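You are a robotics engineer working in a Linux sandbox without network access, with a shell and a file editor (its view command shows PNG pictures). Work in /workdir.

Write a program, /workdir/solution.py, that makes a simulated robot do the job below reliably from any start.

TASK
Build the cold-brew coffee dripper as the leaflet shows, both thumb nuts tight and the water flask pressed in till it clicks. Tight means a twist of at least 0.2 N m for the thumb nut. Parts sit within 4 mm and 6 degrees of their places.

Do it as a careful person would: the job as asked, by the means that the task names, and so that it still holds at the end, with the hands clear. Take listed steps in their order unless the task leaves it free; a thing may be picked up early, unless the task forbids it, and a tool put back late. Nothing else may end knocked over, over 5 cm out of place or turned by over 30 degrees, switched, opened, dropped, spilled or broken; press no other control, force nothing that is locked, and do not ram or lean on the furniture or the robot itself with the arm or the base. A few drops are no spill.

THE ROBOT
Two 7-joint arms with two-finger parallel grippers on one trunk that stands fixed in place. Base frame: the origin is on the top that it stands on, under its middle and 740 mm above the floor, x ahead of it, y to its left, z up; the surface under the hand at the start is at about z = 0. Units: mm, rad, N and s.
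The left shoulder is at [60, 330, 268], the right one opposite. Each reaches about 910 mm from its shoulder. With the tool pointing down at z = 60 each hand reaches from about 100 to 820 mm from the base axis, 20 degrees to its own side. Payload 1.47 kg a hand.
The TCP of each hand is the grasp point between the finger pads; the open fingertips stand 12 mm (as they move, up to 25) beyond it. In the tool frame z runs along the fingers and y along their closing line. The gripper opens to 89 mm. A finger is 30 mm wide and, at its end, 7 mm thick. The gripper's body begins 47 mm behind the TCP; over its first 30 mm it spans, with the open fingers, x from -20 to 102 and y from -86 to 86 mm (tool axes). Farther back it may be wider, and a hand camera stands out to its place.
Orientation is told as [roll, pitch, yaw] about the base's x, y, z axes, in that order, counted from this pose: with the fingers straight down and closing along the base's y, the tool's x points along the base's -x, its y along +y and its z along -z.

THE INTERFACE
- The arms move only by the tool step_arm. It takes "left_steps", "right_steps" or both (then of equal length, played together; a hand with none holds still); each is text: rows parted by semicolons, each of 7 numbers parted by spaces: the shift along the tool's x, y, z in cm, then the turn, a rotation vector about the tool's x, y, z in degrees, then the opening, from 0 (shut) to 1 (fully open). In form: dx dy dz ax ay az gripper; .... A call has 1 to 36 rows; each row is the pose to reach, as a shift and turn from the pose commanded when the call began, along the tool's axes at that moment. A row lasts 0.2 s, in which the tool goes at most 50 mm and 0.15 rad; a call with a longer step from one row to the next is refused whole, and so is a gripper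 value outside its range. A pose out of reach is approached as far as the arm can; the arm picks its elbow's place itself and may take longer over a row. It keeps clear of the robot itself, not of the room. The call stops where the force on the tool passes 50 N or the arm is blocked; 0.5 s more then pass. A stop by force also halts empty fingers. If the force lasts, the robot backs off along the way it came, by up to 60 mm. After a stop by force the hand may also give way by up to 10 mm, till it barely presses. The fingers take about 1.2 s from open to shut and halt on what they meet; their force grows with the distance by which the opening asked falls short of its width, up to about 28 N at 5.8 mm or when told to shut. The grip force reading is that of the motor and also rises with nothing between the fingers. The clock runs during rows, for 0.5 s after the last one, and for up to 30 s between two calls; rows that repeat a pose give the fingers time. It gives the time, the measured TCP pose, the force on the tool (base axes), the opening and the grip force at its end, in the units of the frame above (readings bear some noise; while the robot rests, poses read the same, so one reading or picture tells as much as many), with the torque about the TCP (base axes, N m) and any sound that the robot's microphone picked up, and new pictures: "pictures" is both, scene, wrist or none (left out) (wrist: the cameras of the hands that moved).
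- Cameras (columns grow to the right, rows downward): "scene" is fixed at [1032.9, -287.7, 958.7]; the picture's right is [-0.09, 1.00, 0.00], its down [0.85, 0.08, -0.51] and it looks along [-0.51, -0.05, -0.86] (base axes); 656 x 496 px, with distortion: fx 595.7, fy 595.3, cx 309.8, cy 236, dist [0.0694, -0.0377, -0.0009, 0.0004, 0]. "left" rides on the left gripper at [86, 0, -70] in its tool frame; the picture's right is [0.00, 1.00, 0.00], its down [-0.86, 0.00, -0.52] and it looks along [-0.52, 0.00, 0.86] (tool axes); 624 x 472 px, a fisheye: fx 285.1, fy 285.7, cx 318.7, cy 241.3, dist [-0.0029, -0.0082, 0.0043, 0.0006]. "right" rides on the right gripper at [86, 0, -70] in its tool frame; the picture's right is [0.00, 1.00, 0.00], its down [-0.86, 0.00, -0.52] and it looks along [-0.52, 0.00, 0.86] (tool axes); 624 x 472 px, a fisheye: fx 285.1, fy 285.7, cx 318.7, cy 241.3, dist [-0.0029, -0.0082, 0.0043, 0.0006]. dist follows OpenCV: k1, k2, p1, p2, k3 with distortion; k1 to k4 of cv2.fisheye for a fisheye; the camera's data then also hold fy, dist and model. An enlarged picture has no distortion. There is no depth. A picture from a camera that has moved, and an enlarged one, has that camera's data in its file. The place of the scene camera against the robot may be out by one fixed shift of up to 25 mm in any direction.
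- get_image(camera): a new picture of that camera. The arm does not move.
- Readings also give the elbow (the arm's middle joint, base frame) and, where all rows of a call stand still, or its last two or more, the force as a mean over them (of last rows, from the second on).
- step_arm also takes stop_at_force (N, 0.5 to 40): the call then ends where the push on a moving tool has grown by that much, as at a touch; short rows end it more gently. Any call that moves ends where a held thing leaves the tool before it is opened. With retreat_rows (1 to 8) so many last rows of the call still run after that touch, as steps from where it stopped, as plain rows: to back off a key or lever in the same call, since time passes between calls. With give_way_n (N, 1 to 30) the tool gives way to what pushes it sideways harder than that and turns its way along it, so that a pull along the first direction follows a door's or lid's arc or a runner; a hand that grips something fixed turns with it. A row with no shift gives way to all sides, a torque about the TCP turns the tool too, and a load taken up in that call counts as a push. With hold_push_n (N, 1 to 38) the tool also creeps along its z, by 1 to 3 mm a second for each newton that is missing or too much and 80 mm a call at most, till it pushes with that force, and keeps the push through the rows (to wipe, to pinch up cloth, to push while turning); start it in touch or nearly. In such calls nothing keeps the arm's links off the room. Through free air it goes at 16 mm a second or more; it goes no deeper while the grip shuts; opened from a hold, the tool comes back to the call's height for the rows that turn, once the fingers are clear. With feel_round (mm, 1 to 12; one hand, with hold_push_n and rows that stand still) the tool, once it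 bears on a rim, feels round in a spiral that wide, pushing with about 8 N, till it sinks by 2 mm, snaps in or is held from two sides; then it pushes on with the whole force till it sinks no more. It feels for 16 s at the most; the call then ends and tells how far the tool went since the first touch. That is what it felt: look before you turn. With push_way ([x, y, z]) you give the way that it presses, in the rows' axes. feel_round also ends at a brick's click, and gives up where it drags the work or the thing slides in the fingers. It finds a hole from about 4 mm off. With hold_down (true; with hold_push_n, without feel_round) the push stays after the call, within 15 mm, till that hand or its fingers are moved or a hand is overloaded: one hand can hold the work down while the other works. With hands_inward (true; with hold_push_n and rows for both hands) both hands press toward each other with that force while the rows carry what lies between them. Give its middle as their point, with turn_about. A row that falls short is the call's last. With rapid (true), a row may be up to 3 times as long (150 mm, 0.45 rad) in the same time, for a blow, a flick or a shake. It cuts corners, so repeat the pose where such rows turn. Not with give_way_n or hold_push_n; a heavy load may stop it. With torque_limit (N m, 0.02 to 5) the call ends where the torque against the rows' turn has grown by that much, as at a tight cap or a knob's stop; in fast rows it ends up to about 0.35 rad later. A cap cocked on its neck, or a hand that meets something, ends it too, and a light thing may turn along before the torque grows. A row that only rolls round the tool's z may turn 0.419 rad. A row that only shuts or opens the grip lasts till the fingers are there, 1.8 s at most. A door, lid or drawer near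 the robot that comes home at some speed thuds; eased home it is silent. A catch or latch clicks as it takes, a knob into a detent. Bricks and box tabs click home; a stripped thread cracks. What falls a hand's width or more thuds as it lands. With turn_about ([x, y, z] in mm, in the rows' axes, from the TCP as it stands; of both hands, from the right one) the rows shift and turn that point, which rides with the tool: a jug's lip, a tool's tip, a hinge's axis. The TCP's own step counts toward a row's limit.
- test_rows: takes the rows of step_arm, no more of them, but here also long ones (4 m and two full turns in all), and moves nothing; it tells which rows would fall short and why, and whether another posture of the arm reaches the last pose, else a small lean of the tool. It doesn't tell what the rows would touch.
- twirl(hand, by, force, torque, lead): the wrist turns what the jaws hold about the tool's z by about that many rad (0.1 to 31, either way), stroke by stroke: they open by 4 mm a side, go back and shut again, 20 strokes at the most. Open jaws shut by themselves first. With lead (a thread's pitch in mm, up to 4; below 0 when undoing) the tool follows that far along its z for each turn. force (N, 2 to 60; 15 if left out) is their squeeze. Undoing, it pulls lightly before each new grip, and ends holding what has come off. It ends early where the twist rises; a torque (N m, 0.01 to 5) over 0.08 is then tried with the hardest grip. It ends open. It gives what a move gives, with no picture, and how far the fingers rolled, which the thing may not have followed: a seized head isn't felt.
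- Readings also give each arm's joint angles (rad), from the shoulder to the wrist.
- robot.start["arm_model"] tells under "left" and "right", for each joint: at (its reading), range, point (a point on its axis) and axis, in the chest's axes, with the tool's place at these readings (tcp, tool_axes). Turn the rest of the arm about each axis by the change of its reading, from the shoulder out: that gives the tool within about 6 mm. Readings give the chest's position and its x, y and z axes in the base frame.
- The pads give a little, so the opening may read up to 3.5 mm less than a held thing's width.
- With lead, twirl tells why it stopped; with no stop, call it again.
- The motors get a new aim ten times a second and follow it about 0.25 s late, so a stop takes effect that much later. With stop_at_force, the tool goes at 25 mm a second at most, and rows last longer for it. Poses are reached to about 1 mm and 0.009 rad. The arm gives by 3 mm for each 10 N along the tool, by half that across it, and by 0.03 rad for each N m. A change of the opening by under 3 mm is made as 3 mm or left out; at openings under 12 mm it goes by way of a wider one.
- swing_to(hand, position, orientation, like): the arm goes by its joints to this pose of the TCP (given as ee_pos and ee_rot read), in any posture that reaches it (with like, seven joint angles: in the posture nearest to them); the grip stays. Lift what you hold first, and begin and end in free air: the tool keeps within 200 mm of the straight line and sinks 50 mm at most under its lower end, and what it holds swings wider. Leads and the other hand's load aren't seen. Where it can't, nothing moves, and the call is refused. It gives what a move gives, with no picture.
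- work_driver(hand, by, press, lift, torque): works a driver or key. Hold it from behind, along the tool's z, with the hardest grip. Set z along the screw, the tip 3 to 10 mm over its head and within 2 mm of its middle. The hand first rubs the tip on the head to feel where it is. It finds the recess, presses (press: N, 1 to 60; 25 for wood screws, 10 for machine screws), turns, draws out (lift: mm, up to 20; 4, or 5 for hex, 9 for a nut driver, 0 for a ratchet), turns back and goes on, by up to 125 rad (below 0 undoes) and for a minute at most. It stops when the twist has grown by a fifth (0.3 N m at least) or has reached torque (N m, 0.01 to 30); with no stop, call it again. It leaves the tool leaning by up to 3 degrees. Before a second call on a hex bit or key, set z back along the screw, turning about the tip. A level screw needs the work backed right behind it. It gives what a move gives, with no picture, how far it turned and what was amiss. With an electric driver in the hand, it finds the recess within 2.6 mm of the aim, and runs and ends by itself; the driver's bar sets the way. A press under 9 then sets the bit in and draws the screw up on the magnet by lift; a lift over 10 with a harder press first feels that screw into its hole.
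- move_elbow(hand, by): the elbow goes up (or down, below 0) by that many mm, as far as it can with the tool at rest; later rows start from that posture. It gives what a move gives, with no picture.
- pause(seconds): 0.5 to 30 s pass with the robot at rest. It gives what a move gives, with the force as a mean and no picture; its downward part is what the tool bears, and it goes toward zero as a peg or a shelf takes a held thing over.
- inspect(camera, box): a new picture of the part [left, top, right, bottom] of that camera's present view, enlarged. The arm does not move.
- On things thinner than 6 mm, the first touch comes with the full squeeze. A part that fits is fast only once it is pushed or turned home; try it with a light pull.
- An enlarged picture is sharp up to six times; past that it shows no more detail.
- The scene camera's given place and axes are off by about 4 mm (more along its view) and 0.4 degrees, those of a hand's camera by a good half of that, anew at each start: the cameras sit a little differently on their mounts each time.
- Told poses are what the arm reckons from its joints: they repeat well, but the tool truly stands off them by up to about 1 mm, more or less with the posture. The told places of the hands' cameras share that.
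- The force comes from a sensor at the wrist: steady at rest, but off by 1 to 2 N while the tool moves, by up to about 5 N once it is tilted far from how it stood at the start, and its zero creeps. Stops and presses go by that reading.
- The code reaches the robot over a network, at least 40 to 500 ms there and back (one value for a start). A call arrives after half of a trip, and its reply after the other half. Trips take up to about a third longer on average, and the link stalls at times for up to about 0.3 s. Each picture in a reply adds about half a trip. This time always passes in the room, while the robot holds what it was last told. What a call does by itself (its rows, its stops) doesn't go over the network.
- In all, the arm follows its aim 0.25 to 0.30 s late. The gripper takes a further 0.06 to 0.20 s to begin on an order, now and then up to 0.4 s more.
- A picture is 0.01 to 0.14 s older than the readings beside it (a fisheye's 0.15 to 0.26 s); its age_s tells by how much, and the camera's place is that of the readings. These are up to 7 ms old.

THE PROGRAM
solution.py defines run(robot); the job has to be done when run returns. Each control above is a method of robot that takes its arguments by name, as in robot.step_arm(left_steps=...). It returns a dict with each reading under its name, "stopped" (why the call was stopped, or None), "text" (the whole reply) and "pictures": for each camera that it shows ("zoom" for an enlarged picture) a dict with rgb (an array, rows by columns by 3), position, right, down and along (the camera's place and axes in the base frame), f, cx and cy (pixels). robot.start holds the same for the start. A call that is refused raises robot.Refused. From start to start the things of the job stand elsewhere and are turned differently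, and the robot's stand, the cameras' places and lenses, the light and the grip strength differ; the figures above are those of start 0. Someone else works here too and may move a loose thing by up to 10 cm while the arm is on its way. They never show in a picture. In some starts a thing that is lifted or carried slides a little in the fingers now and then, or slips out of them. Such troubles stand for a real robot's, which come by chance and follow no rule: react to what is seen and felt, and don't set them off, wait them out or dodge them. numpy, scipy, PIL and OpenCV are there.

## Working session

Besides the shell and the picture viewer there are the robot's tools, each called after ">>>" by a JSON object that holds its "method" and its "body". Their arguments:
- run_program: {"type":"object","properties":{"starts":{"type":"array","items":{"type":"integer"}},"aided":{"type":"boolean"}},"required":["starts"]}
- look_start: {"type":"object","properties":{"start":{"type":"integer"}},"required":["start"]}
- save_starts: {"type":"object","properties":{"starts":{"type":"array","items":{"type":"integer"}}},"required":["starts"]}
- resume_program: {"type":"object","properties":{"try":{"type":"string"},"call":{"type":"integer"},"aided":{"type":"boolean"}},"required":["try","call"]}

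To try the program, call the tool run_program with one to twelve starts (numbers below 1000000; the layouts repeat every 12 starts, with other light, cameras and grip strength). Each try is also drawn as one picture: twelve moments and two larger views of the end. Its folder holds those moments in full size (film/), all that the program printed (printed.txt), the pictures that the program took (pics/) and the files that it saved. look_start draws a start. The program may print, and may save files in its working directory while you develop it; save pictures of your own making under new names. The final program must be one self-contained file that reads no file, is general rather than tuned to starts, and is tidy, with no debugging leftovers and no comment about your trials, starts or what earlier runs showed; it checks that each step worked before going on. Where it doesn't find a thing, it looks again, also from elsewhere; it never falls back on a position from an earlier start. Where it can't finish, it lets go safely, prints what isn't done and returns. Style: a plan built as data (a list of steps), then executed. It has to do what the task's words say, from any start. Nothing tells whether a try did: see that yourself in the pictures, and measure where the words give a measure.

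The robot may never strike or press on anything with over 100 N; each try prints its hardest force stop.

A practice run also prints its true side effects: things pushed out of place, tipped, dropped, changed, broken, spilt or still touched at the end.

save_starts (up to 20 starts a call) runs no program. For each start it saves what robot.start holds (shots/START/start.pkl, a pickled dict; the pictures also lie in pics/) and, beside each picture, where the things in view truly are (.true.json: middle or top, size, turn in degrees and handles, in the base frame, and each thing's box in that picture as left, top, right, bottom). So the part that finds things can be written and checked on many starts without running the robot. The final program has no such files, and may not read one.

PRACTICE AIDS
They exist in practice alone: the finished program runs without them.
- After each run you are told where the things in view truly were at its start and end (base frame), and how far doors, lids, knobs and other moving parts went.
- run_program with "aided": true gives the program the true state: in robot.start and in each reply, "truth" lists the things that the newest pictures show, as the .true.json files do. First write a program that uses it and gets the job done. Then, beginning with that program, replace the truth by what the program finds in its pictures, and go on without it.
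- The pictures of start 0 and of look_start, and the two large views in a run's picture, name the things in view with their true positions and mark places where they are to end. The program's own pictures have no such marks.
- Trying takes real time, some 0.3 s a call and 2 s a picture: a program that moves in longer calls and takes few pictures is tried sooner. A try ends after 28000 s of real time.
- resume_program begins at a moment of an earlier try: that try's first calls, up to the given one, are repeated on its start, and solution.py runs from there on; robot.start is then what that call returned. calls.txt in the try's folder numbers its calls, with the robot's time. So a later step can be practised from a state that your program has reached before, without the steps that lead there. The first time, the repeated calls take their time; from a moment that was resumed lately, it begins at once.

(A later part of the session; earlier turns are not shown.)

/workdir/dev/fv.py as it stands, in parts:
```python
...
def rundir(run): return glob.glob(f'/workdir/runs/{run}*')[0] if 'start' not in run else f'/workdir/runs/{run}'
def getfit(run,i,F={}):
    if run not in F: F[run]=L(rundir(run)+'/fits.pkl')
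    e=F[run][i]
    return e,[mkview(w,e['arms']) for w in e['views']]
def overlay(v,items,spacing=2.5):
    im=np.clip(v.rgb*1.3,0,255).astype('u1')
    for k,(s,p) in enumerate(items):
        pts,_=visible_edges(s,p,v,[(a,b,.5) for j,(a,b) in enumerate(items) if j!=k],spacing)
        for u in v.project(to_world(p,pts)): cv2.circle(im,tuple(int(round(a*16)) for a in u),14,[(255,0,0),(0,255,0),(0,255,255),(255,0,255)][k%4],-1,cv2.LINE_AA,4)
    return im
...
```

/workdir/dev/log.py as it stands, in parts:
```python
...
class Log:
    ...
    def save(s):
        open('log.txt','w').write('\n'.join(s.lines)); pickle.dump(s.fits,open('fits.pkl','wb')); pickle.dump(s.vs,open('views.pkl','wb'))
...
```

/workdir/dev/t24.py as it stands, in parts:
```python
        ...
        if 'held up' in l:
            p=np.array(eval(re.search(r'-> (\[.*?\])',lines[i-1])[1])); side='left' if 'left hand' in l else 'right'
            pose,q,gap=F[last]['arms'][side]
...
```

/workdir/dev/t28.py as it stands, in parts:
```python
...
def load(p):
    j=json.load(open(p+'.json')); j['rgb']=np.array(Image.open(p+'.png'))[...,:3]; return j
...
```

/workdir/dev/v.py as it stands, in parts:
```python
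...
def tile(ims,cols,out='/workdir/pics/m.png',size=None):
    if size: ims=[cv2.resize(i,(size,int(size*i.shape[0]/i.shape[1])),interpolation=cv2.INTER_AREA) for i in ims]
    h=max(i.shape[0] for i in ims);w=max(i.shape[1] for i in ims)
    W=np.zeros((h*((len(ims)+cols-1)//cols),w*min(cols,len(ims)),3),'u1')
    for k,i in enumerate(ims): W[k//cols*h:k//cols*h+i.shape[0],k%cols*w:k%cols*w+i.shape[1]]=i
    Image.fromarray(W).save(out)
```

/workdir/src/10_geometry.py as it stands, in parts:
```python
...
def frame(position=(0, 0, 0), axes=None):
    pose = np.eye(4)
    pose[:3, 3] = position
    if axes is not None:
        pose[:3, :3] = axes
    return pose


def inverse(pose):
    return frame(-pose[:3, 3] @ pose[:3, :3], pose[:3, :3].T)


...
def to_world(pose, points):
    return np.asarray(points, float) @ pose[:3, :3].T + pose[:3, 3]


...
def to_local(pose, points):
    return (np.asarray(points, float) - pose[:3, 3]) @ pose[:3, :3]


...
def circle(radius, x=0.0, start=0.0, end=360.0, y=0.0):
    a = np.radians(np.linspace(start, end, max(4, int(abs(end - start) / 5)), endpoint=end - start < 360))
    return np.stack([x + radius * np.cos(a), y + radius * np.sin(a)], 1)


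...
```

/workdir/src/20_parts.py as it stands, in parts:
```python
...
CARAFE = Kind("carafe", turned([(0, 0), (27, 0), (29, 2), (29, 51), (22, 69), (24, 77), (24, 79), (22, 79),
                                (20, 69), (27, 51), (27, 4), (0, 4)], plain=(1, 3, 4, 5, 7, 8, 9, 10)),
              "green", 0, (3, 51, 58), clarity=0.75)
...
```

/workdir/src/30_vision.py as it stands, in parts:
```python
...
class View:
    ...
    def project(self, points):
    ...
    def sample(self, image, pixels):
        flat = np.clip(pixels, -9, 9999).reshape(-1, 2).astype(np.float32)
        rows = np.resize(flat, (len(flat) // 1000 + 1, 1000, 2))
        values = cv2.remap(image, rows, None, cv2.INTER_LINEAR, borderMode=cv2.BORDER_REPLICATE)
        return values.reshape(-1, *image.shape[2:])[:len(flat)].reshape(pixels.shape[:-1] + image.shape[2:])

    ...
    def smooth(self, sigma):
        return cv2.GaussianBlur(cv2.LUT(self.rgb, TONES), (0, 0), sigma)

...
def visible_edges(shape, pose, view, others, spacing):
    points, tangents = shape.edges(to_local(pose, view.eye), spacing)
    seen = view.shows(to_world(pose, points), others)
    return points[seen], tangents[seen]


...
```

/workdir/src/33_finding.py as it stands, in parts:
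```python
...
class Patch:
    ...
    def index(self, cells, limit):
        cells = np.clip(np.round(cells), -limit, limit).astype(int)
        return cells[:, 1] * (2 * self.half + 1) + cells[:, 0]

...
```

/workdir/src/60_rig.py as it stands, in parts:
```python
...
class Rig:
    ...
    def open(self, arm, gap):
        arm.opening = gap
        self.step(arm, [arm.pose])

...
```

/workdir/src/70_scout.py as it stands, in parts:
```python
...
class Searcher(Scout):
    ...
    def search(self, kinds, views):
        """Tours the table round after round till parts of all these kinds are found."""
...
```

```bash
cd /workdir && for r in 030_start102 030_start99 030_start103 030_start106 030_start98; do echo $r; awk '/===== set in the carafe/,/===== set in the wide/' runs/$r/log.txt | grep -v "swing_to\|track_dripper" | cut -c1-175 | sed -n 3,24p; done
```

```text
030_start102
  fit#39 track carafe | 0.77 p3 [0.6 0.1 1.4] [1.2 2.4 0.1]
   [229] t496 step_arm r {'right_steps': 3, 'stop_at_force': 6} -> [396.6, -28.3, 76.4] F[-0.2, 0.9, -0.8] g84.4  
  fit#40 track carafe | 0.80 p1.2 [-0.3 -0.  -0.7] [-0.6 -1.   0. ]
   [232] t501 step_arm r {'right_steps': 9, 'stop_at_force': 6} -> [371.3, -21.0, 52.0] F[0.1, 0.7, -0.8] g84.4  
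   [233] t503 step_arm r {'right_steps': 1} -> [371.4, -21.0, 52.1] F[0.1, 1.0, -0.8] g57.6  
   [234] t506 step_arm r {'right_steps': 5, 'stop_at_force': 15} -> [371.0, -21.0, 101.7] F[-0.1, 0.6, -2.0] g57.6  
  fit#41 track_held carafe | 0.80 p3 [ 1.3 -0.6  0.1] [-1.6 -4.6  0. ]
  fit#42 track_held carafe | 0.68 p0.3 [-0.1 -0.3 -0.2] [-0.4 -0.   0. ]
   miss [   0.54   -0.8  -121.24] h 140.24 turn 0.49
   [242] t522 step_arm r {'right_steps': 25, 'stop_at_force': 5} -> [358.2, -264.1, 104.1] F[0.1, 0.2, -1.5] g57.6  
  fit#44 track_held carafe | 0.77 p0.3 [-0.1  0.5 -0.2] [0.8 0.2 0. ]
   miss [-0.39  0.66 -9.22] h 18.22 turn 0.49
   [245] t525 step_arm r {'right_steps': 2, 'stop_at_force': 5} -> [358.0, -263.8, 95.3] F[0.1, 0.3, -1.5] g57.6  
  fit#46 track_held carafe | 0.82 p0.3 [-0.1  0.1  0.1] [ 0.2 -0.3 -0. ]
   miss [ 0.06  0.4  -2.22] h 9.22 turn 0.59
   [248] t528 step_arm r {'right_steps': 1, 'stop_at_force': 5} -> [358.0, -262.7, 93.0] F[0.1, 0.3, -1.5] g57.6  
   [249] t531 step_arm r {'right_steps': 14, 'stop_at_force': 5} -> [357.7, -262.7, 89.4] F[0.0, 0.3, -0.3] g57.6 stopped in row 9 (right hand): the force on the tool changed 
   stop at 3.23 [ 0.   0.3 -0.3]
   [250] t548 step_arm r {'right_steps': 2, 'hold_push_n': 10, 'feel_round': 3} -> [356.0, -265.0, 87.5] F[-2.7, 0.5, 6.2] g57.6  ['the right tool went since the first touch: 
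   [251] t550 step_arm r {'right_steps': 9, 'stop_at_force': 5} -> [356.9, -264.9, 86.7] F[0.6, -0.4, -0.3] g57.6 stopped in row 5 (right hand): the force on the tool changed 
  fit#48 track_held carafe | 0.79 p3 [-1.5  0.   0.9] [0.7 1.5 0. ]
   stop at 1.45 [ 0.2  0.2 -0.7]
030_start99
  fit#35 track carafe | 0.82 p1.2 [-1.8 -0.2 -0.4] [-1.2  0.6  0. ]
   [206] t455 step_arm r {'right_steps': 12, 'stop_at_force': 6} -> [193.7, -136.2, 83.8] F[0.3, -0.3, 0.3] g84.0  
  fit#36 track carafe | 0.72 p3 [2.2 0.9 0.8] [-0.1  1.2 -0. ]
   [209] t460 step_arm r {'right_steps': 9, 'stop_at_force': 6} -> [172.2, -140.6, 59.4] F[0.3, -0.1, 0.2] g84.0  
   [210] t462 step_arm r {'right_steps': 1} -> [172.4, -141.0, 59.8] F[0.1, -0.2, 0.4] g56.4  
   [211] t465 step_arm r {'right_steps': 5, 'stop_at_force': 15} -> [171.7, -141.2, 110.0] F[-0.1, -0.3, -1.1] g56.4  
  fit#37 track_held carafe | 0.75 p0.3 [ 0.  -0.3 -0.3] [ 0.2 -0.9 -0. ]
  fit#38 track_held carafe | 0.68 p3 [2.6 1.  0. ] [ 1.7 -4.8 -0. ]
   miss [   1.62    5.03 -120.9 ] h 139.90 turn 4.96
   [220] t484 step_arm r {'right_steps': 25, 'stop_at_force': 5} -> [358.7, -264.0, 113.0] F[-0.1, 0.0, -0.9] g56.4  
  fit#40 track_held carafe | 0.75 p3 [-1.2 -0.5 -0.1] [-1.  2.  0.]
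   miss [ 0.26 -1.68 -9.54] h 18.54 turn 2.22
   [223] t488 step_arm r {'right_steps': 2, 'stop_at_force': 5} -> [359.5, -263.5, 103.2] F[0.0, 0.0, -0.8] g56.4  
  fit#42 track_held carafe | 0.77 p0.3 [ 0.  -0.1  0.1] [-0.  -0.2  0. ]
   miss [ 0.41 -0.11 -1.65] h 8.65 turn 0.59
   [226] t492 step_arm r {'right_steps': 1, 'stop_at_force': 5} -> [359.5, -263.3, 101.3] F[-0.3, -0.2, -0.9] g56.4  
   [227] t495 step_arm r {'right_steps': 15, 'stop_at_force': 5} -> [359.7, -263.0, 96.6] F[-0.3, -0.1, 0.9] g56.4 stopped in row 9 (right hand): the force on the tool changed
   stop at 2.36 [-0.3 -0.1  0.9]
   [228] t504 step_arm r {'right_steps': 2, 'hold_push_n': 10, 'feel_round': 3} -> [355.2, -263.9, 96.6] F[0.4, -0.1, -0.2] g56.4 stopped in row 2 (right hand): it sank and be
   [229] t505 step_arm r {'right_steps': 10, 'stop_at_force': 5} -> [355.3, -263.9, 96.6] F[0.1, -0.1, 0.3] g56.4 stopped in row 5 (right hand): the force on the tool changed 
  fit#44 track_held carafe | 0.73 p0.3 [ 0.  -0.4  0.1] [-0.6 -0.3 -0. ]
   stop at 2.46 [-0.2  0.   0.3]
030_start103
  fit#37 track carafe | 0.84 p1.2 [ 0.2 -0.9 -0.1] [-0.5  0.5 -0. ]
   [225] t442 step_arm r {'right_steps': 6, 'stop_at_force': 6} -> [208.3, -160.4, 77.1] F[0.1, 0.9, -0.4] g83.5  
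  fit#38 track carafe | 0.80 p1.2 [-0.3  1.   0.3] [-0.9 -0.3 -0. ]
   [228] t446 step_arm r {'right_steps': 9, 'stop_at_force': 6} -> [207.7, -184.2, 52.5] F[-0.1, 0.7, -0.5] g83.5  
   [229] t448 step_arm r {'right_steps': 1} -> [207.8, -184.1, 52.6] F[0.0, 0.7, -0.2] g58.0  
   [230] t453 step_arm r {'right_steps': 9, 'stop_at_force': 15} -> [208.4, -183.3, 142.7] F[-0.2, 0.6, -1.7] g58.0  
  fit#39 track_held carafe | 0.90 p0.3 [-0.2 -0.1  0.4] [-0.6 -1.1 -0. ]
  fit#40 track_held carafe | 0.78 p0.3 [ 0.  -0.1 -0.2] [ 1.2 -0.1 -0. ]
   miss [  -0.16   -0.27 -121.24] h 140.24 turn 1.22
   [238] t469 step_arm r {'right_steps': 25, 'stop_at_force': 5} -> [358.2, -263.7, 104.6] F[0.1, 0.5, -1.2] g58.0  
  fit#42 track_held carafe | 0.85 p0.3 [ 0.  -0.   0.1] [ 0.2 -0.9  0. ]
   miss [ 0.73  0.42 -9.65] h 18.65 turn 0.88
   [241] t472 step_arm r {'right_steps': 2, 'stop_at_force': 5} -> [359.3, -263.6, 95.0] F[-0.2, 0.5, -1.0] g58.0  
  fit#44 track_held carafe | 0.85 p0.3 [ 0.2  0.1 -0.5] [-0.2 -1.  -0. ]
   miss [ 0.07  0.6  -1.32] h 8.32 turn 1.08
   [244] t475 step_arm r {'right_steps': 1, 'stop_at_force': 5} -> [358.6, -264.0, 94.2] F[-0.2, 0.6, -0.9] g58.0  
   [245] t477 step_arm r {'right_steps': 15, 'stop_at_force': 5} -> [358.4, -264.0, 88.8] F[-0.3, 0.4, 0.2] g58.0 stopped in row 9 (right hand): the force on the tool changed 
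   stop at 1.61 [-0.3  0.4  0.2]
   [246] t494 step_arm r {'right_steps': 2, 'hold_push_n': 10, 'feel_round': 3} -> [355.5, -262.3, 87.5] F[2.5, -8.0, 7.2] g58.0  ['the right tool went since the first touch: 
   [247] t496 step_arm r {'right_steps': 8, 'stop_at_force': 5} -> [355.6, -262.5, 87.5] F[0.1, -0.3, 0.3] g58.0 stopped in row 4 (right hand): the force on the tool changed b
  fit#46 track_held carafe | 0.82 p0.3 [ 0.  -0.2  0.7] [-0. -0.  0.]
   stop at 1.00 [-0.1 -0.3  0. ]
030_start106
  fit#39 track carafe | 0.80 p1.2 [ 0.2 -0.2  0.8] [-1.2  1.4 -0. ]
   [219] t442 step_arm r {'right_steps': 3, 'stop_at_force': 6} -> [218.2, -139.6, 75.6] F[-0.5, -0.9, -0.6] g84.0  
  fit#40 track carafe | 0.78 p1.2 [-0.2 -0.4 -0.6] [ 1.1 -1.3 -0. ]
   [222] t446 step_arm r {'right_steps': 9, 'stop_at_force': 6} -> [212.3, -164.3, 50.7] F[0.3, -0.8, -0.2] g84.0  
   [223] t448 step_arm r {'right_steps': 1} -> [212.4, -164.7, 50.8] F[0.0, -0.9, 0.4] g58.0  
   [224] t451 step_arm r {'right_steps': 5, 'stop_at_force': 15} -> [212.1, -164.3, 100.6] F[-0.4, -0.9, -1.3] g58.0  
  fit#41 track_held carafe | 0.82 p1.2 [ 0.6 -0.1  0.2] [-0.1 -4.6 -0. ]
  fit#42 track_held carafe | 0.76 p0.3 [ 0.   0.1 -0.2] [ 1.1  0.1 -0. ]
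   miss [  -0.57    0.79 -121.11] h 140.11 turn 1.12
   [232] t464 step_arm r {'right_steps': 25, 'stop_at_force': 5} -> [357.9, -264.7, 103.6] F[-0.5, -0.4, -1.3] g58.0  
  fit#44 track_held carafe | 0.82 p1.2 [ 1.2 -0.1  0.2] [-0.9 -1.9 -0. ]
   miss [  1.94   1.23 -10.09] h 19.09 turn 2.09
   [235] t466 step_arm r {'right_steps': 2, 'stop_at_force': 5} -> [358.2, -263.9, 93.8] F[-0.4, -0.3, -1.3] g58.0  
  fit#46 track_held carafe | 0.86 p0.3 [-0.1 -0.  -0.2] [-0.   0.5  0. ]
   miss [-0.02  0.15 -1.72] h 8.72 turn 0.23
   [238] t469 step_arm r {'right_steps': 1, 'stop_at_force': 5} -> [358.3, -263.9, 92.4] F[-0.5, -0.3, -1.3] g58.0  
   [239] t471 step_arm r {'right_steps': 15, 'stop_at_force': 5} -> [358.7, -263.7, 87.7] F[-0.7, -0.1, -0.4] g58.0 stopped in row 8 (right hand): the force on the tool change
   stop at 2.44 [-0.7 -0.1 -0.4]
   [240] t488 step_arm r {'right_steps': 2, 'hold_push_n': 10, 'feel_round': 3} -> [354.9, -264.6, 85.2] F[4.7, -3.4, 6.7] g58.0  ['the right tool went since the first touch: 
   [241] t490 step_arm r {'right_steps': 8, 'stop_at_force': 5} -> [355.0, -264.8, 85.1] F[-0.2, -1.2, 0.0] g58.0 stopped in row 5 (right hand): the force on the tool changed 
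  fit#48 track_held carafe | 0.79 p3 [0.3 0.5 2.3] [ 0.8 -0.  -0. ]
   stop at 2.26 [-0.1 -1.3 -0.1]
030_start98
  fit#42 track carafe | 0.76 p1.2 [-0.6  0.5  0.3] [-0.5  0.3  0. ]
   [226] t564 step_arm r {'right_steps': 3, 'stop_at_force': 6} -> [114.8, -130.8, 78.1] F[0.4, 1.0, 0.7] g83.5  
  fit#43 track carafe | 0.79 p1.2 [-0.1  0.2 -0.1] [-0.4  0.6  0. ]
   [229] t569 step_arm r {'right_steps': 9, 'stop_at_force': 6} -> [89.6, -129.9, 52.9] F[0.2, 0.8, 0.6] g83.5  
   [230] t572 step_arm r {'right_steps': 1} -> [89.8, -129.8, 53.2] F[0.5, 0.8, 1.1] g57.8  
   [231] t575 step_arm r {'right_steps': 5, 'stop_at_force': 15} -> [89.8, -129.6, 103.7] F[0.1, 0.9, 0.2] g57.8  
  fit#44 track_held carafe | 0.79 p1.2 [-0.8 -0.3 -0.2] [-0.1 -2.2  0. ]
  fit#45 track_held carafe | 0.76 p0.3 [ 0.  -0.5 -0.1] [-0.5 -0.3 -0. ]
   miss [   0.64    0.36 -122.04] h 141.04 turn 0.49
   [239] t595 step_arm r {'right_steps': 25, 'stop_at_force': 5} -> [358.1, -264.2, 105.5] F[-0.1, 1.1, -0.4] g57.8  
  fit#47 track_held carafe | 0.77 p0.3 [0.  0.3 0. ] [ 0.1 -0.3  0. ]
   miss [ 0.36  0.63 -9.46] h 18.46 turn 0.55
   [242] t600 step_arm r {'right_steps': 2, 'stop_at_force': 5} -> [357.9, -263.8, 95.7] F[0.0, 1.1, -0.1] g57.8  
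  fit#49 track_held carafe | 0.85 p0.3 [0.1 0.3 0.3] [ 0.4 -1.2  0. ]
   miss [ 0.62  1.   -2.12] h 9.12 turn 1.64
   [245] t604 step_arm r {'right_steps': 1, 'stop_at_force': 5} -> [357.8, -264.2, 93.7] F[0.1, 0.8, -0.9] g57.8  
   [246] t607 step_arm r {'right_steps': 14, 'stop_at_force': 5} -> [358.2, -263.8, 89.4] F[-0.1, 1.1, 1.0] g57.8 stopped in row 9 (right hand): the force on the tool changed 
   stop at 2.40 [-0.1  1.1  1. ]
   [247] t625 step_arm r {'right_steps': 2, 'hold_push_n': 10, 'feel_round': 3} -> [355.2, -263.5, 87.4] F[7.6, 0.6, 6.6] g57.8  ['the right tool went since the first touch: [
   [248] t626 step_arm r {'right_steps': 8, 'stop_at_force': 5} -> [355.3, -263.5, 87.3] F[0.4, 1.6, 1.2] g57.8 stopped in row 4 (right hand): the force on the tool changed by
  fit#51 track_held carafe | 0.78 p0.3 [0.1 0.1 0.5] [ 1.  -0.4 -0. ]
   stop at 0.78 [0.6 1.4 0.6]
```

```bash
cd /workdir/dev && cat > t45.py <<'EOF'
"""carafe in hand: overlay of the pose that it had on the board at the grip"""
from fv import *
import json
def truth(s,name):
    for f in sorted(glob.glob(f'/workdir/shots/{s%12}/**/*.true.json',recursive=True)):
        j=json.load(open(f))
        for t in (j if isinstance(j,list) else j.get('things',j)):
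            if name in str(t.get('name')): return t
def series(run,name='carafe'):
    F=L(rundir(run)+'/fits.pkl')
    return [i for i,e in enumerate(F) if e['items'][0][0]==name and e['tag']=='track_held']
if __name__=='__main__':
    print(truth(6,'carafe'))
    e,vs=getfit('030_start102',41); print(e.keys(), e['items'][0][1:], e['arms']['right'][0])
EOF
python3 t45.py; cat log.py; ls ../shots | head -30
```

```text
{'name': 'small carafe', 'centre': [365.0, -20.0, 50.0], 'size': [58.0, 58.0, 79.0], 'yaw': 44.0, 'tilt': 0, 'foot_top_z': [11.0, 90.0], 'box': [315, 154, 356, 206]}
dict_keys(['tag', 'views', 'items', 'ag', 'arms', 'bodies']) (array([[  0.996,   0.001,   0.095, 360.486],
       [  0.004,   0.998,  -0.055, -16.705],
       [ -0.094,   0.055,   0.994,  60.585],
       [  0.   ,   0.   ,   0.   ,   1.   ]]), array([[  1.   ,  -0.002,   0.025, 363.425],
       [  0.002,   1.   ,  -0.008, -18.858],
       [ -0.025,   0.008,   1.   ,  60.275],
       [  0.   ,   0.   ,   0.   ,   1.   ]]), array([   0.111,    4.   ,    0.111, 6944.444,  100.   , 6944.444]), array([[-0.965, -0.264,  0.   ,  0.   ],
       [ 0.264, -0.965,  0.   ,  0.   ],
       [ 0.   , -0.   ,  1.   , 27.   ],
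       [ 0.   ,  0.   ,  0.   ,  1.   ]])) [[  0.664  -0.262  -0.701 371.1  ]
 [ -0.179  -0.965   0.191 -21.   ]
 [ -0.726  -0.001  -0.687 101.3  ]
 [  0.      0.      0.      1.   ]]
import pickle,time as _time,traceback,sys
np.set_printoptions(precision=2,suppress=True,linewidth=200)
class Log:
    def __init__(s): s.fits=[]; s.lines=[]; s.n=0; s.t=0; s.vs={}; s.rig=None; s.hush=False
    def call(s,control,args,reply):
        s.n+=1; s.t=reply['time']
        side=args.get('hand') or ('left' if 'left_steps' in args else 'right')
        if control!='pause': s.lines.append(f"   [{s.n}] t{s.t:.0f} {control} {side[0]} { {k:(v if k[-5:]!='steps' else v.count(';')+1) for k,v in args.items() if k not in ('hand','like','position','orientation','push_way')} } -> {reply[side+'_ee_pos']} F{reply[side+'_contact_force']} g{reply[side+'_finger_gap']} {(reply['stopped'] or '').split('; the commanded')[0]} {[l for l in reply['text'].splitlines() if not l.startswith(('left','right','time','chest','stopped','fingers r')) or l.startswith('fingers r')] or ''}")
    def pic(s): s.n+=1
    def say(s,*a):
        s.lines.append(' '.join(('%.2f'%x if isinstance(x,(float,np.floating)) else str(x)) for x in a).replace('np.float64','').replace('array','').replace('\n',' '))
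    def keep(s,items,play): s.items,s.play=items,play
    def pack(s,v):
        if not hasattr(v,'packed'): v.packed=cv2.imencode('.jpg',v.rgb,[1,96])[1]
        return dict(png=v.packed,f=v.focal,c=v.centre,model=v.model,dist=v.dist,camera=v.camera,grey=v.grey,arms=getattr(v,'arms',None),cam=getattr(v,'cam',None))
    def views(s,tag,views):
        if s.rig: s.vs.setdefault(tag,[]).append(dict(views=[s.pack(v) for v in views],bodies=[(b.kind.name,b.pose) for b in s.rig.planner.bodies]))
    def fit(s,views,ag):
        if not s.rig or s.hush: return
        f=sys._getframe(1); tag=f.f_code.co_name
        while tag in ('best_fit','measure'): f=f.f_back; tag=f.f_code.co_name
        names={id(k.shape):k.name for k in globals().values() if isinstance(k,Kind)}
        b=s.items[0][1]; b=b.rides_on or b
        s.say(f'  fit#{len(s.fits)}',tag,names.get(id(s.items[0][0])),f'| {ag:.2f} p{s.play} {b.departure[:3].round(1)} {np.degrees(b.departure[3:]).round(1)}')
        s.fits.append(dict(tag=tag,views=[s.pack(v) for v in views],
            items=[(names.get(id(sh)),b.pose,b.prior@inverse(b.pivot),b.stiffness,b.pivot) for sh,b in s.items],ag=[ag],arms={k:(a.pose,a.joints,a.gap) for k,a in s.rig.arms.items()},bodies=[(b.kind.name,b.pose) for b in s.rig.planner.bodies]))
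    def save(s):
        open('log.txt','w').write('\n'.join(s.lines)); pickle.dump(s.fits,open('fits.pkl','wb')); pickle.dump(s.vs,open('views.pkl','wb'))
LOG=Log()
0
1
10
11
12
13
14
15
16
17
18
19
2
20
21
22
23
3
4
5
6
7
8
9
```

```bash
cd /workdir/dev && cat > t46.py <<'EOF'
from t45 import *
import re
def true_grip(run):
    s=int(run.split('start')[1]); t=truth(s,'carafe')
    txt=open(rundir(run)+'/log.txt').read(); seg=txt[txt.index('===== set in the carafe'):]
    L_=seg.splitlines(); k=[i for i,l in enumerate(L_) if 'track_held' in l][0]
    close=[l for l in L_[:k] if 'step_arm' in l][-2]
    p=np.array(eval(re.search(r'-> (\[.*?\])',close)[1])); i=int(re.search(r'#(\d+)',L_[k])[1])
    side='right' if ' r {' in close else 'left'
    e,vs=getfit(run,i); tool=e['arms'][side][0].copy(); tool[:3,3]=p
    g=inverse(tool)@frame((*t['centre'][:2],11)); g[1,3]-=to_world(g,27*Z)[1]
    return side,g
if __name__=='__main__':
    ims=[]
    for run in sys.argv[1:]:
        side,g=true_grip(run); ii=series(run)
        for i in (ii[0],ii[2]):
            e,vs=getfit(run,i); v=vs[0]; p=e['arms'][side][0]@g
            im=overlay(v,[(CARAFE.shape,p)],1.5)
            q=e['items'][0][1]; pts,_=visible_edges(CARAFE.shape,q,v,[],3)
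            for u in v.project(to_world(q,pts)): cv2.circle(im,tuple(int(round(a*16)) for a in u),14,(0,0,255),-1,cv2.LINE_AA,4)
            ims.append(im)
    tile(ims,2,size=900)
EOF
python3 t46.py 030_start102 030_start106
```

```text
(no output)
```

View /workdir/pics/m.png

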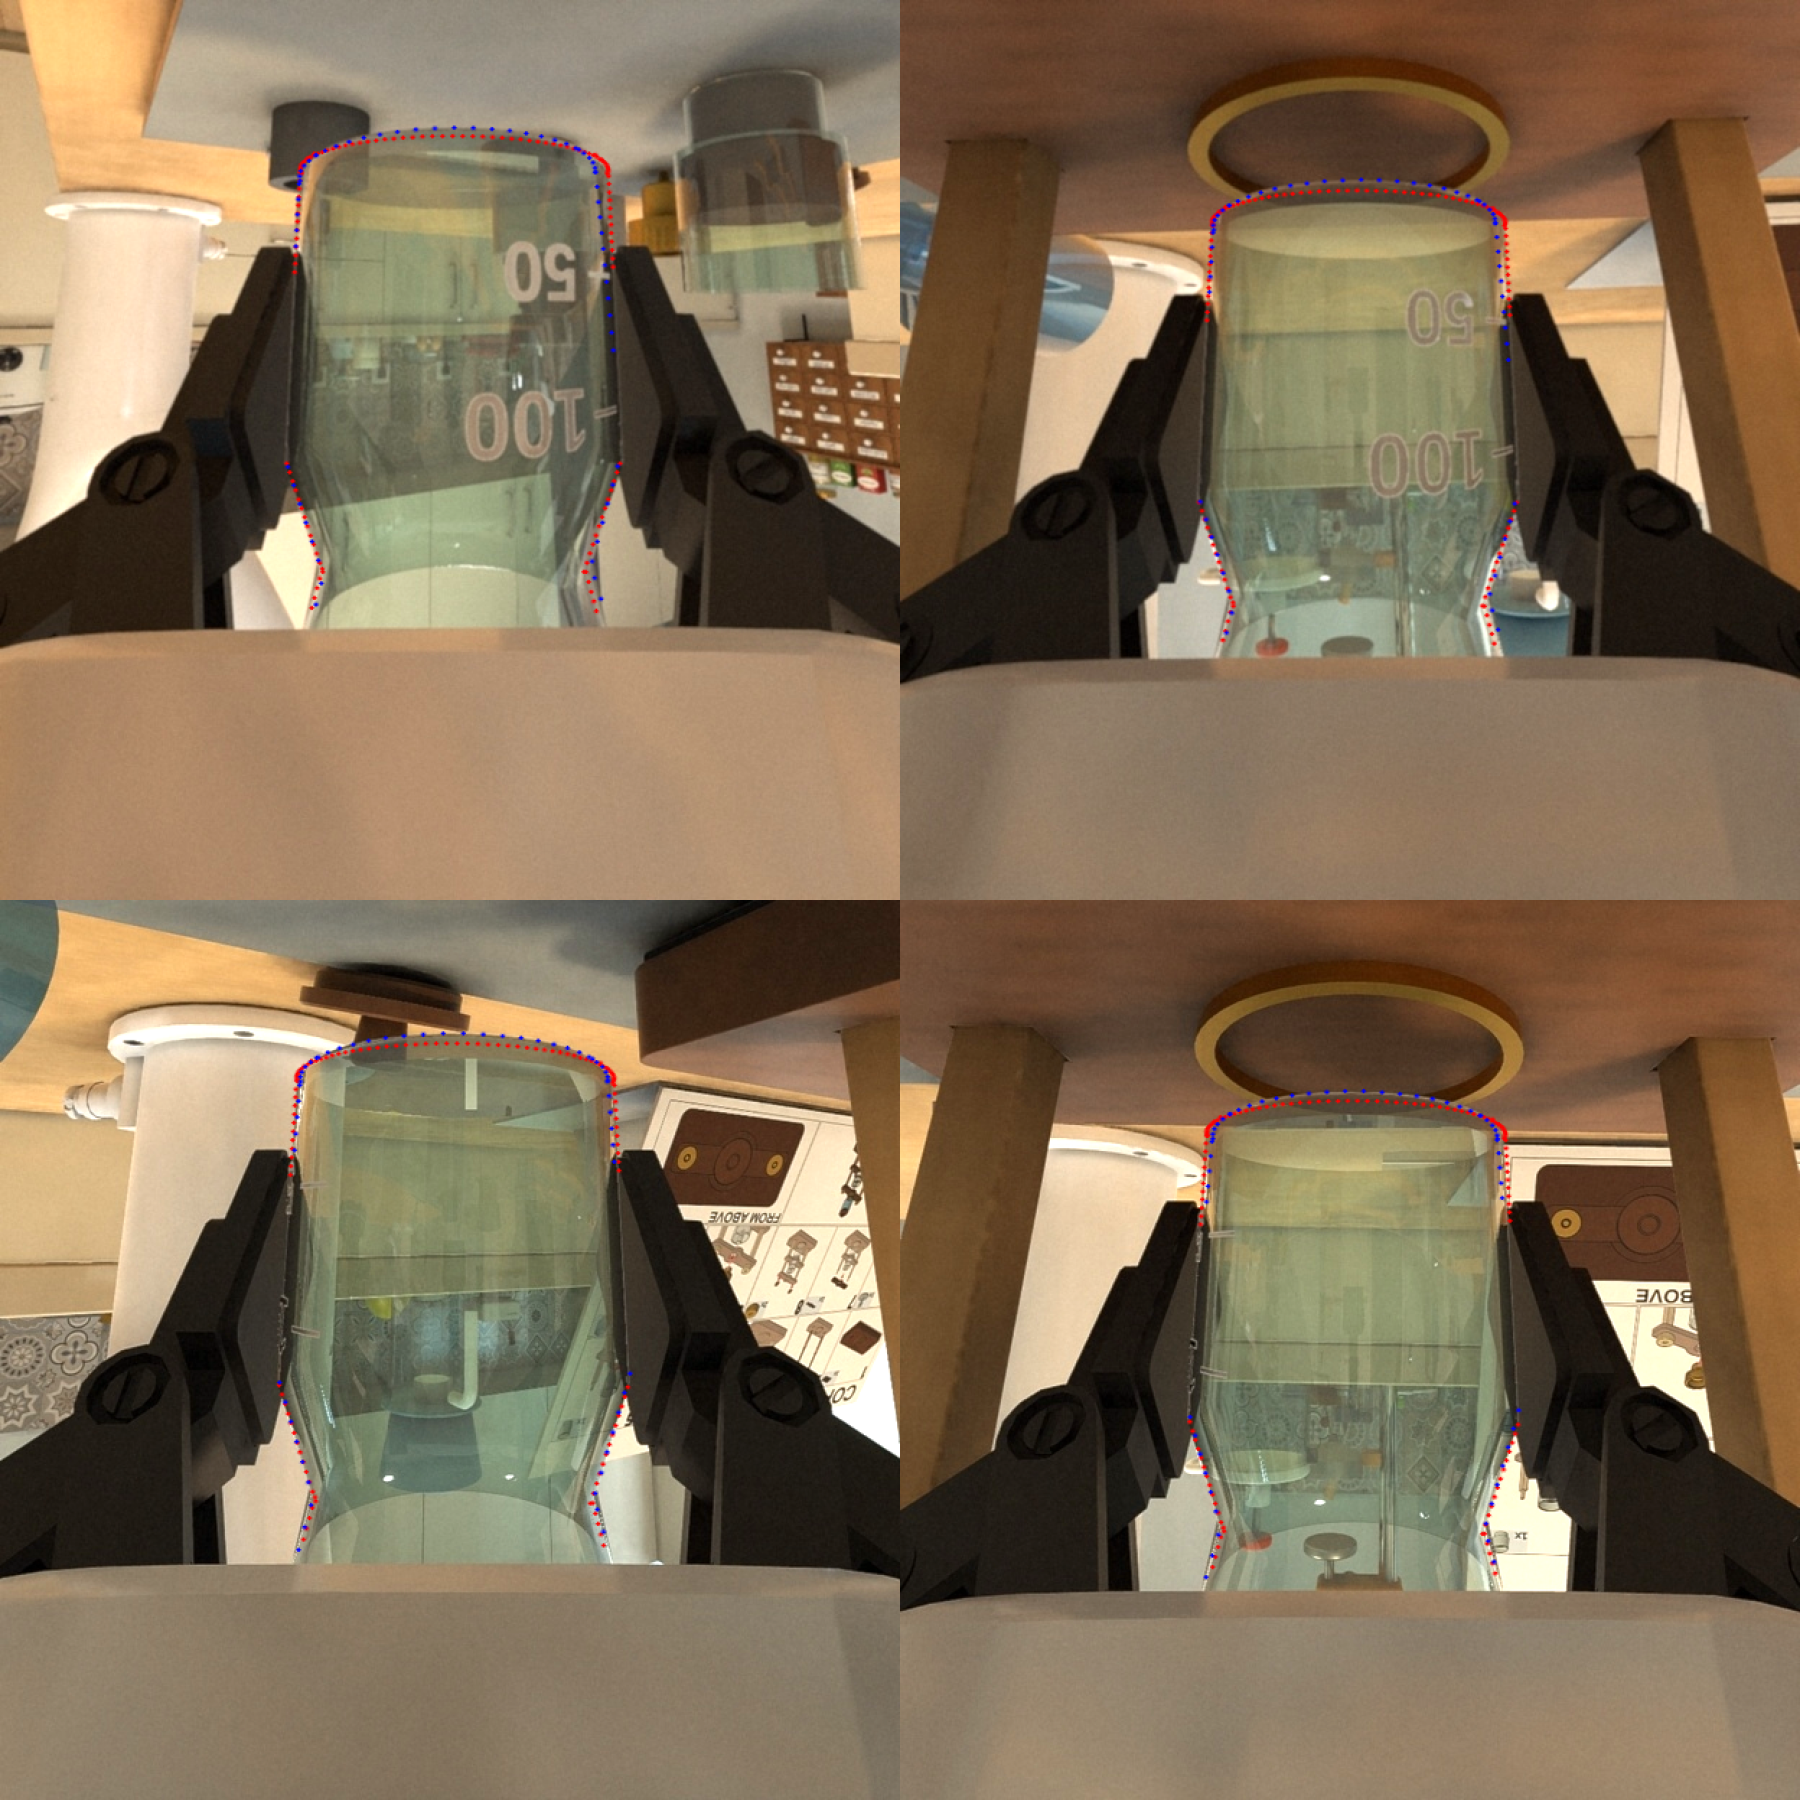

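```bash
cd /workdir/dev && grep -n "class Lathe" -A75 ../src/10_geometry.py && cat > t47.py <<'EOF'
"""the carafe's outline, unrolled to (r,z) at the silhouette, averaged over pictures with a known pose"""
from t46 import *
def unroll(v,p):
    eye=to_local(p,v.eye); d=np.hypot(*eye[:2]); a=np.arctan2(eye[1],eye[0])
    r,z=np.meshgrid(np.arange(14,34,.1),np.arange(86,-6,-.1)); out=[]
    for sg in (1,-1):
        th=a+sg*np.arccos(r/d)
        P=to_world(p,np.stack([r*np.cos(th),r*np.sin(th),z],-1).reshape(-1,3)).reshape(*r.shape,3)
        im=v.sample(v.smooth(.8),v.project(P))
        g=np.sqrt((np.gradient(im,axis=0)**2+np.gradient(im,axis=1)**2).sum(-1)); out.append((v.sample(v.rgb,v.project(P)),g))
    return out
runs=[d.split('/')[-1] for d in sorted(glob.glob('/workdir/runs/0[23][0679]_start*')) if int(d.split('start')[1])%12 in (2,3,6,7,10) and int(d.split('/')[-1][:3])>25]
acc=[];ims=[]
for run in runs:
    side,g=true_grip(run); ii=series(run)
    for i in (ii[0],ii[2],ii[3]):
        e,vs=getfit(run,i); v=vs[0]
        if v.model: continue
        o=unroll(v,e['arms'][side][0]@g); acc+=[x[1] for x in o]
        if i==ii[0] and len(ims)<8: ims+=[o[0][0][:,::-1],o[1][0]]
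m=np.mean(np.minimum(acc,.05),0); m=(np.clip(m/.035,0,1)*255).astype('u1'); m=np.dstack([m]*3)
ims=[np.ascontiguousarray(x) for x in [m,*ims]]
for r,z in [(0,0),(27,0),(29,2),(29,51),(22,69),(24,77),(24,79),(22,79)]:
    for k,im in enumerate(ims):
        x=int((r-14)*10); cv2.circle(im,(199-x if k%2 else x,int((86-z)*10)),2,(255,0,0),-1)
from PIL import Image; Image.fromarray(np.hstack(ims)).save('../pics/m.png'); print(len(acc))
EOF
python3 t47.py
```

```text
159:class Lathe:
160-    """A profile of (radius, z) corners turned about z."""
161-
162-    def __init__(self, profile, centre=(0, 0), plain=()):
163-        self.profile, self.centre = np.array(profile, float), np.array([*centre, 0.0])
164-        self.rims = np.array([p for k, p in enumerate(self.profile) if p[0] > 0 and k not in plain])
165-        mirrored = self.profile.copy()
166-        mirrored[mirrored[:, 0] == 0, 0] = -30
167-        self.region = Region([mirrored])
168-        radius, z = self.profile[:, 0].max(), self.profile[:, 1]
169-        self.box = self.centre + [[-radius, -radius, z.min()], [radius, radius, z.max()]]
170-
171-    def distance(self, p):
172-        return self.region(np.hypot(p[..., 0] - self.centre[0], p[..., 1] - self.centre[1]), p[..., 2])
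173-
174-    def edges(self, eye, spacing):
175-        points, tangents = [], []
176-        for radius, z in self.rims:
177-            a = np.linspace(0, 2 * np.pi, max(8, int(2 * np.pi * radius / spacing)), endpoint=False)
178-            points.append(np.stack([radius * np.cos(a), radius * np.sin(a), np.full_like(a, z)], 1))
179-            tangents.append(np.stack([-np.sin(a), np.cos(a), 0 * a], 1))
180-        eye = eye - self.centre
181-        for (r0, z0), (r1, z1) in zip(self.profile, self.profile[1:]):
182-            if z1 - z0 < 0.6 * spacing:
183-                continue
184-            cosine = (r0 + (eye[2] - z0) * (r1 - r0) / (z1 - z0)) / (np.hypot(eye[0], eye[1]) + 1e-9)
185-            if abs(cosine) < 1:
186-                rays = np.array([heading(np.arctan2(eye[1], eye[0]) + s * np.arccos(cosine)) for s in (1, -1)])
187-                outline = along_lines(rays * r0 + Z * z0, rays * r1 + Z * z1, spacing)
188-                points.append(outline[0])
189-                tangents.append(outline[1])
190-        return np.vstack(points) + self.centre, np.vstack(tangents)
191-
192-    def skin(self, spacing):
193-        rows = np.vstack([self.rims, along_lines(self.profile[:-1], self.profile[1:], spacing)[0]])
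194-        points = [r * heading(a) + z * Z for r, z in rows for a in spaced(0, 2 * np.pi, spacing / max(r, 1))[1:]]
195-        return np.array(points) + self.centre
196-
197-
198-class Taper:
199-    """A block between two level rectangles, each given as (z, least x, most x, least y, most y)."""
200-
201-    def __init__(self, one, other):
202-        self.low, self.high = np.array(sorted([one, other]), float)
203-        both = np.array([self.low, self.high])
204-        self.box = np.array([both[:, [1, 3, 0]].min(0), both[:, [2, 4, 0]].max(0)])
205-        self.slant = 1 / np.hypot(1, (self.high - self.low)[1:] / (self.high - self.low)[0])
206-
207-    def distance(self, p):
208-        share = np.clip((p[..., 2] - self.low[0]) / (self.high[0] - self.low[0]), 0, 1)[..., None]
209-        sides = (p[..., [0, 0, 1, 1]] - self.low[1:] - share * (self.high - self.low)[1:]) * self.slant
210-        gaps = np.stack([np.maximum(-sides[..., 0], sides[..., 1]), np.maximum(-sides[..., 2], sides[..., 3]),
211-                         np.maximum(self.low[0] - p[..., 2], p[..., 2] - self.high[0])])
212-        return np.minimum(gaps.max(0), 0) + np.linalg.norm(np.maximum(gaps, 0), axis=0)
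213-
214-    def edges(self, eye, spacing):
215-        low, high = (np.array([[r[1], r[3], r[0]], [r[2], r[3], r[0]], [r[2], r[4], r[0]], [r[1], r[4], r[0]]])
216-                     for r in (self.low, self.high))
217-        return along_lines(np.vstack([low, high, low]),
218-                           np.vstack([np.roll(low, 1, 0), np.roll(high, 1, 0), high]), spacing)
219-
220-    def skin(self, spacing):
221-        levels, points = spaced(self.low, self.high, spacing), []
222-        for k, (z, x0, x1, y0, y1) in enumerate(levels):
223-            points += [(x, y, z) for x in spaced(x0, x1, spacing) for y in spaced(y0, y1, spacing)
224-                       if k in (0, len(levels) - 1) or x in (x0, x1) or y in (y0, y1)]
225-        return np.array(points)
226-
227-
228-class Balls:
229-    """A cluster of balls."""
230-
231-    def __init__(self, middles, radii):
232-        self.middles, self.radii = middles, radii
233-        self.box = np.array([(middles - radii[:, None]).min(0), (middles + radii[:, None]).max(0)])
234-
96
```

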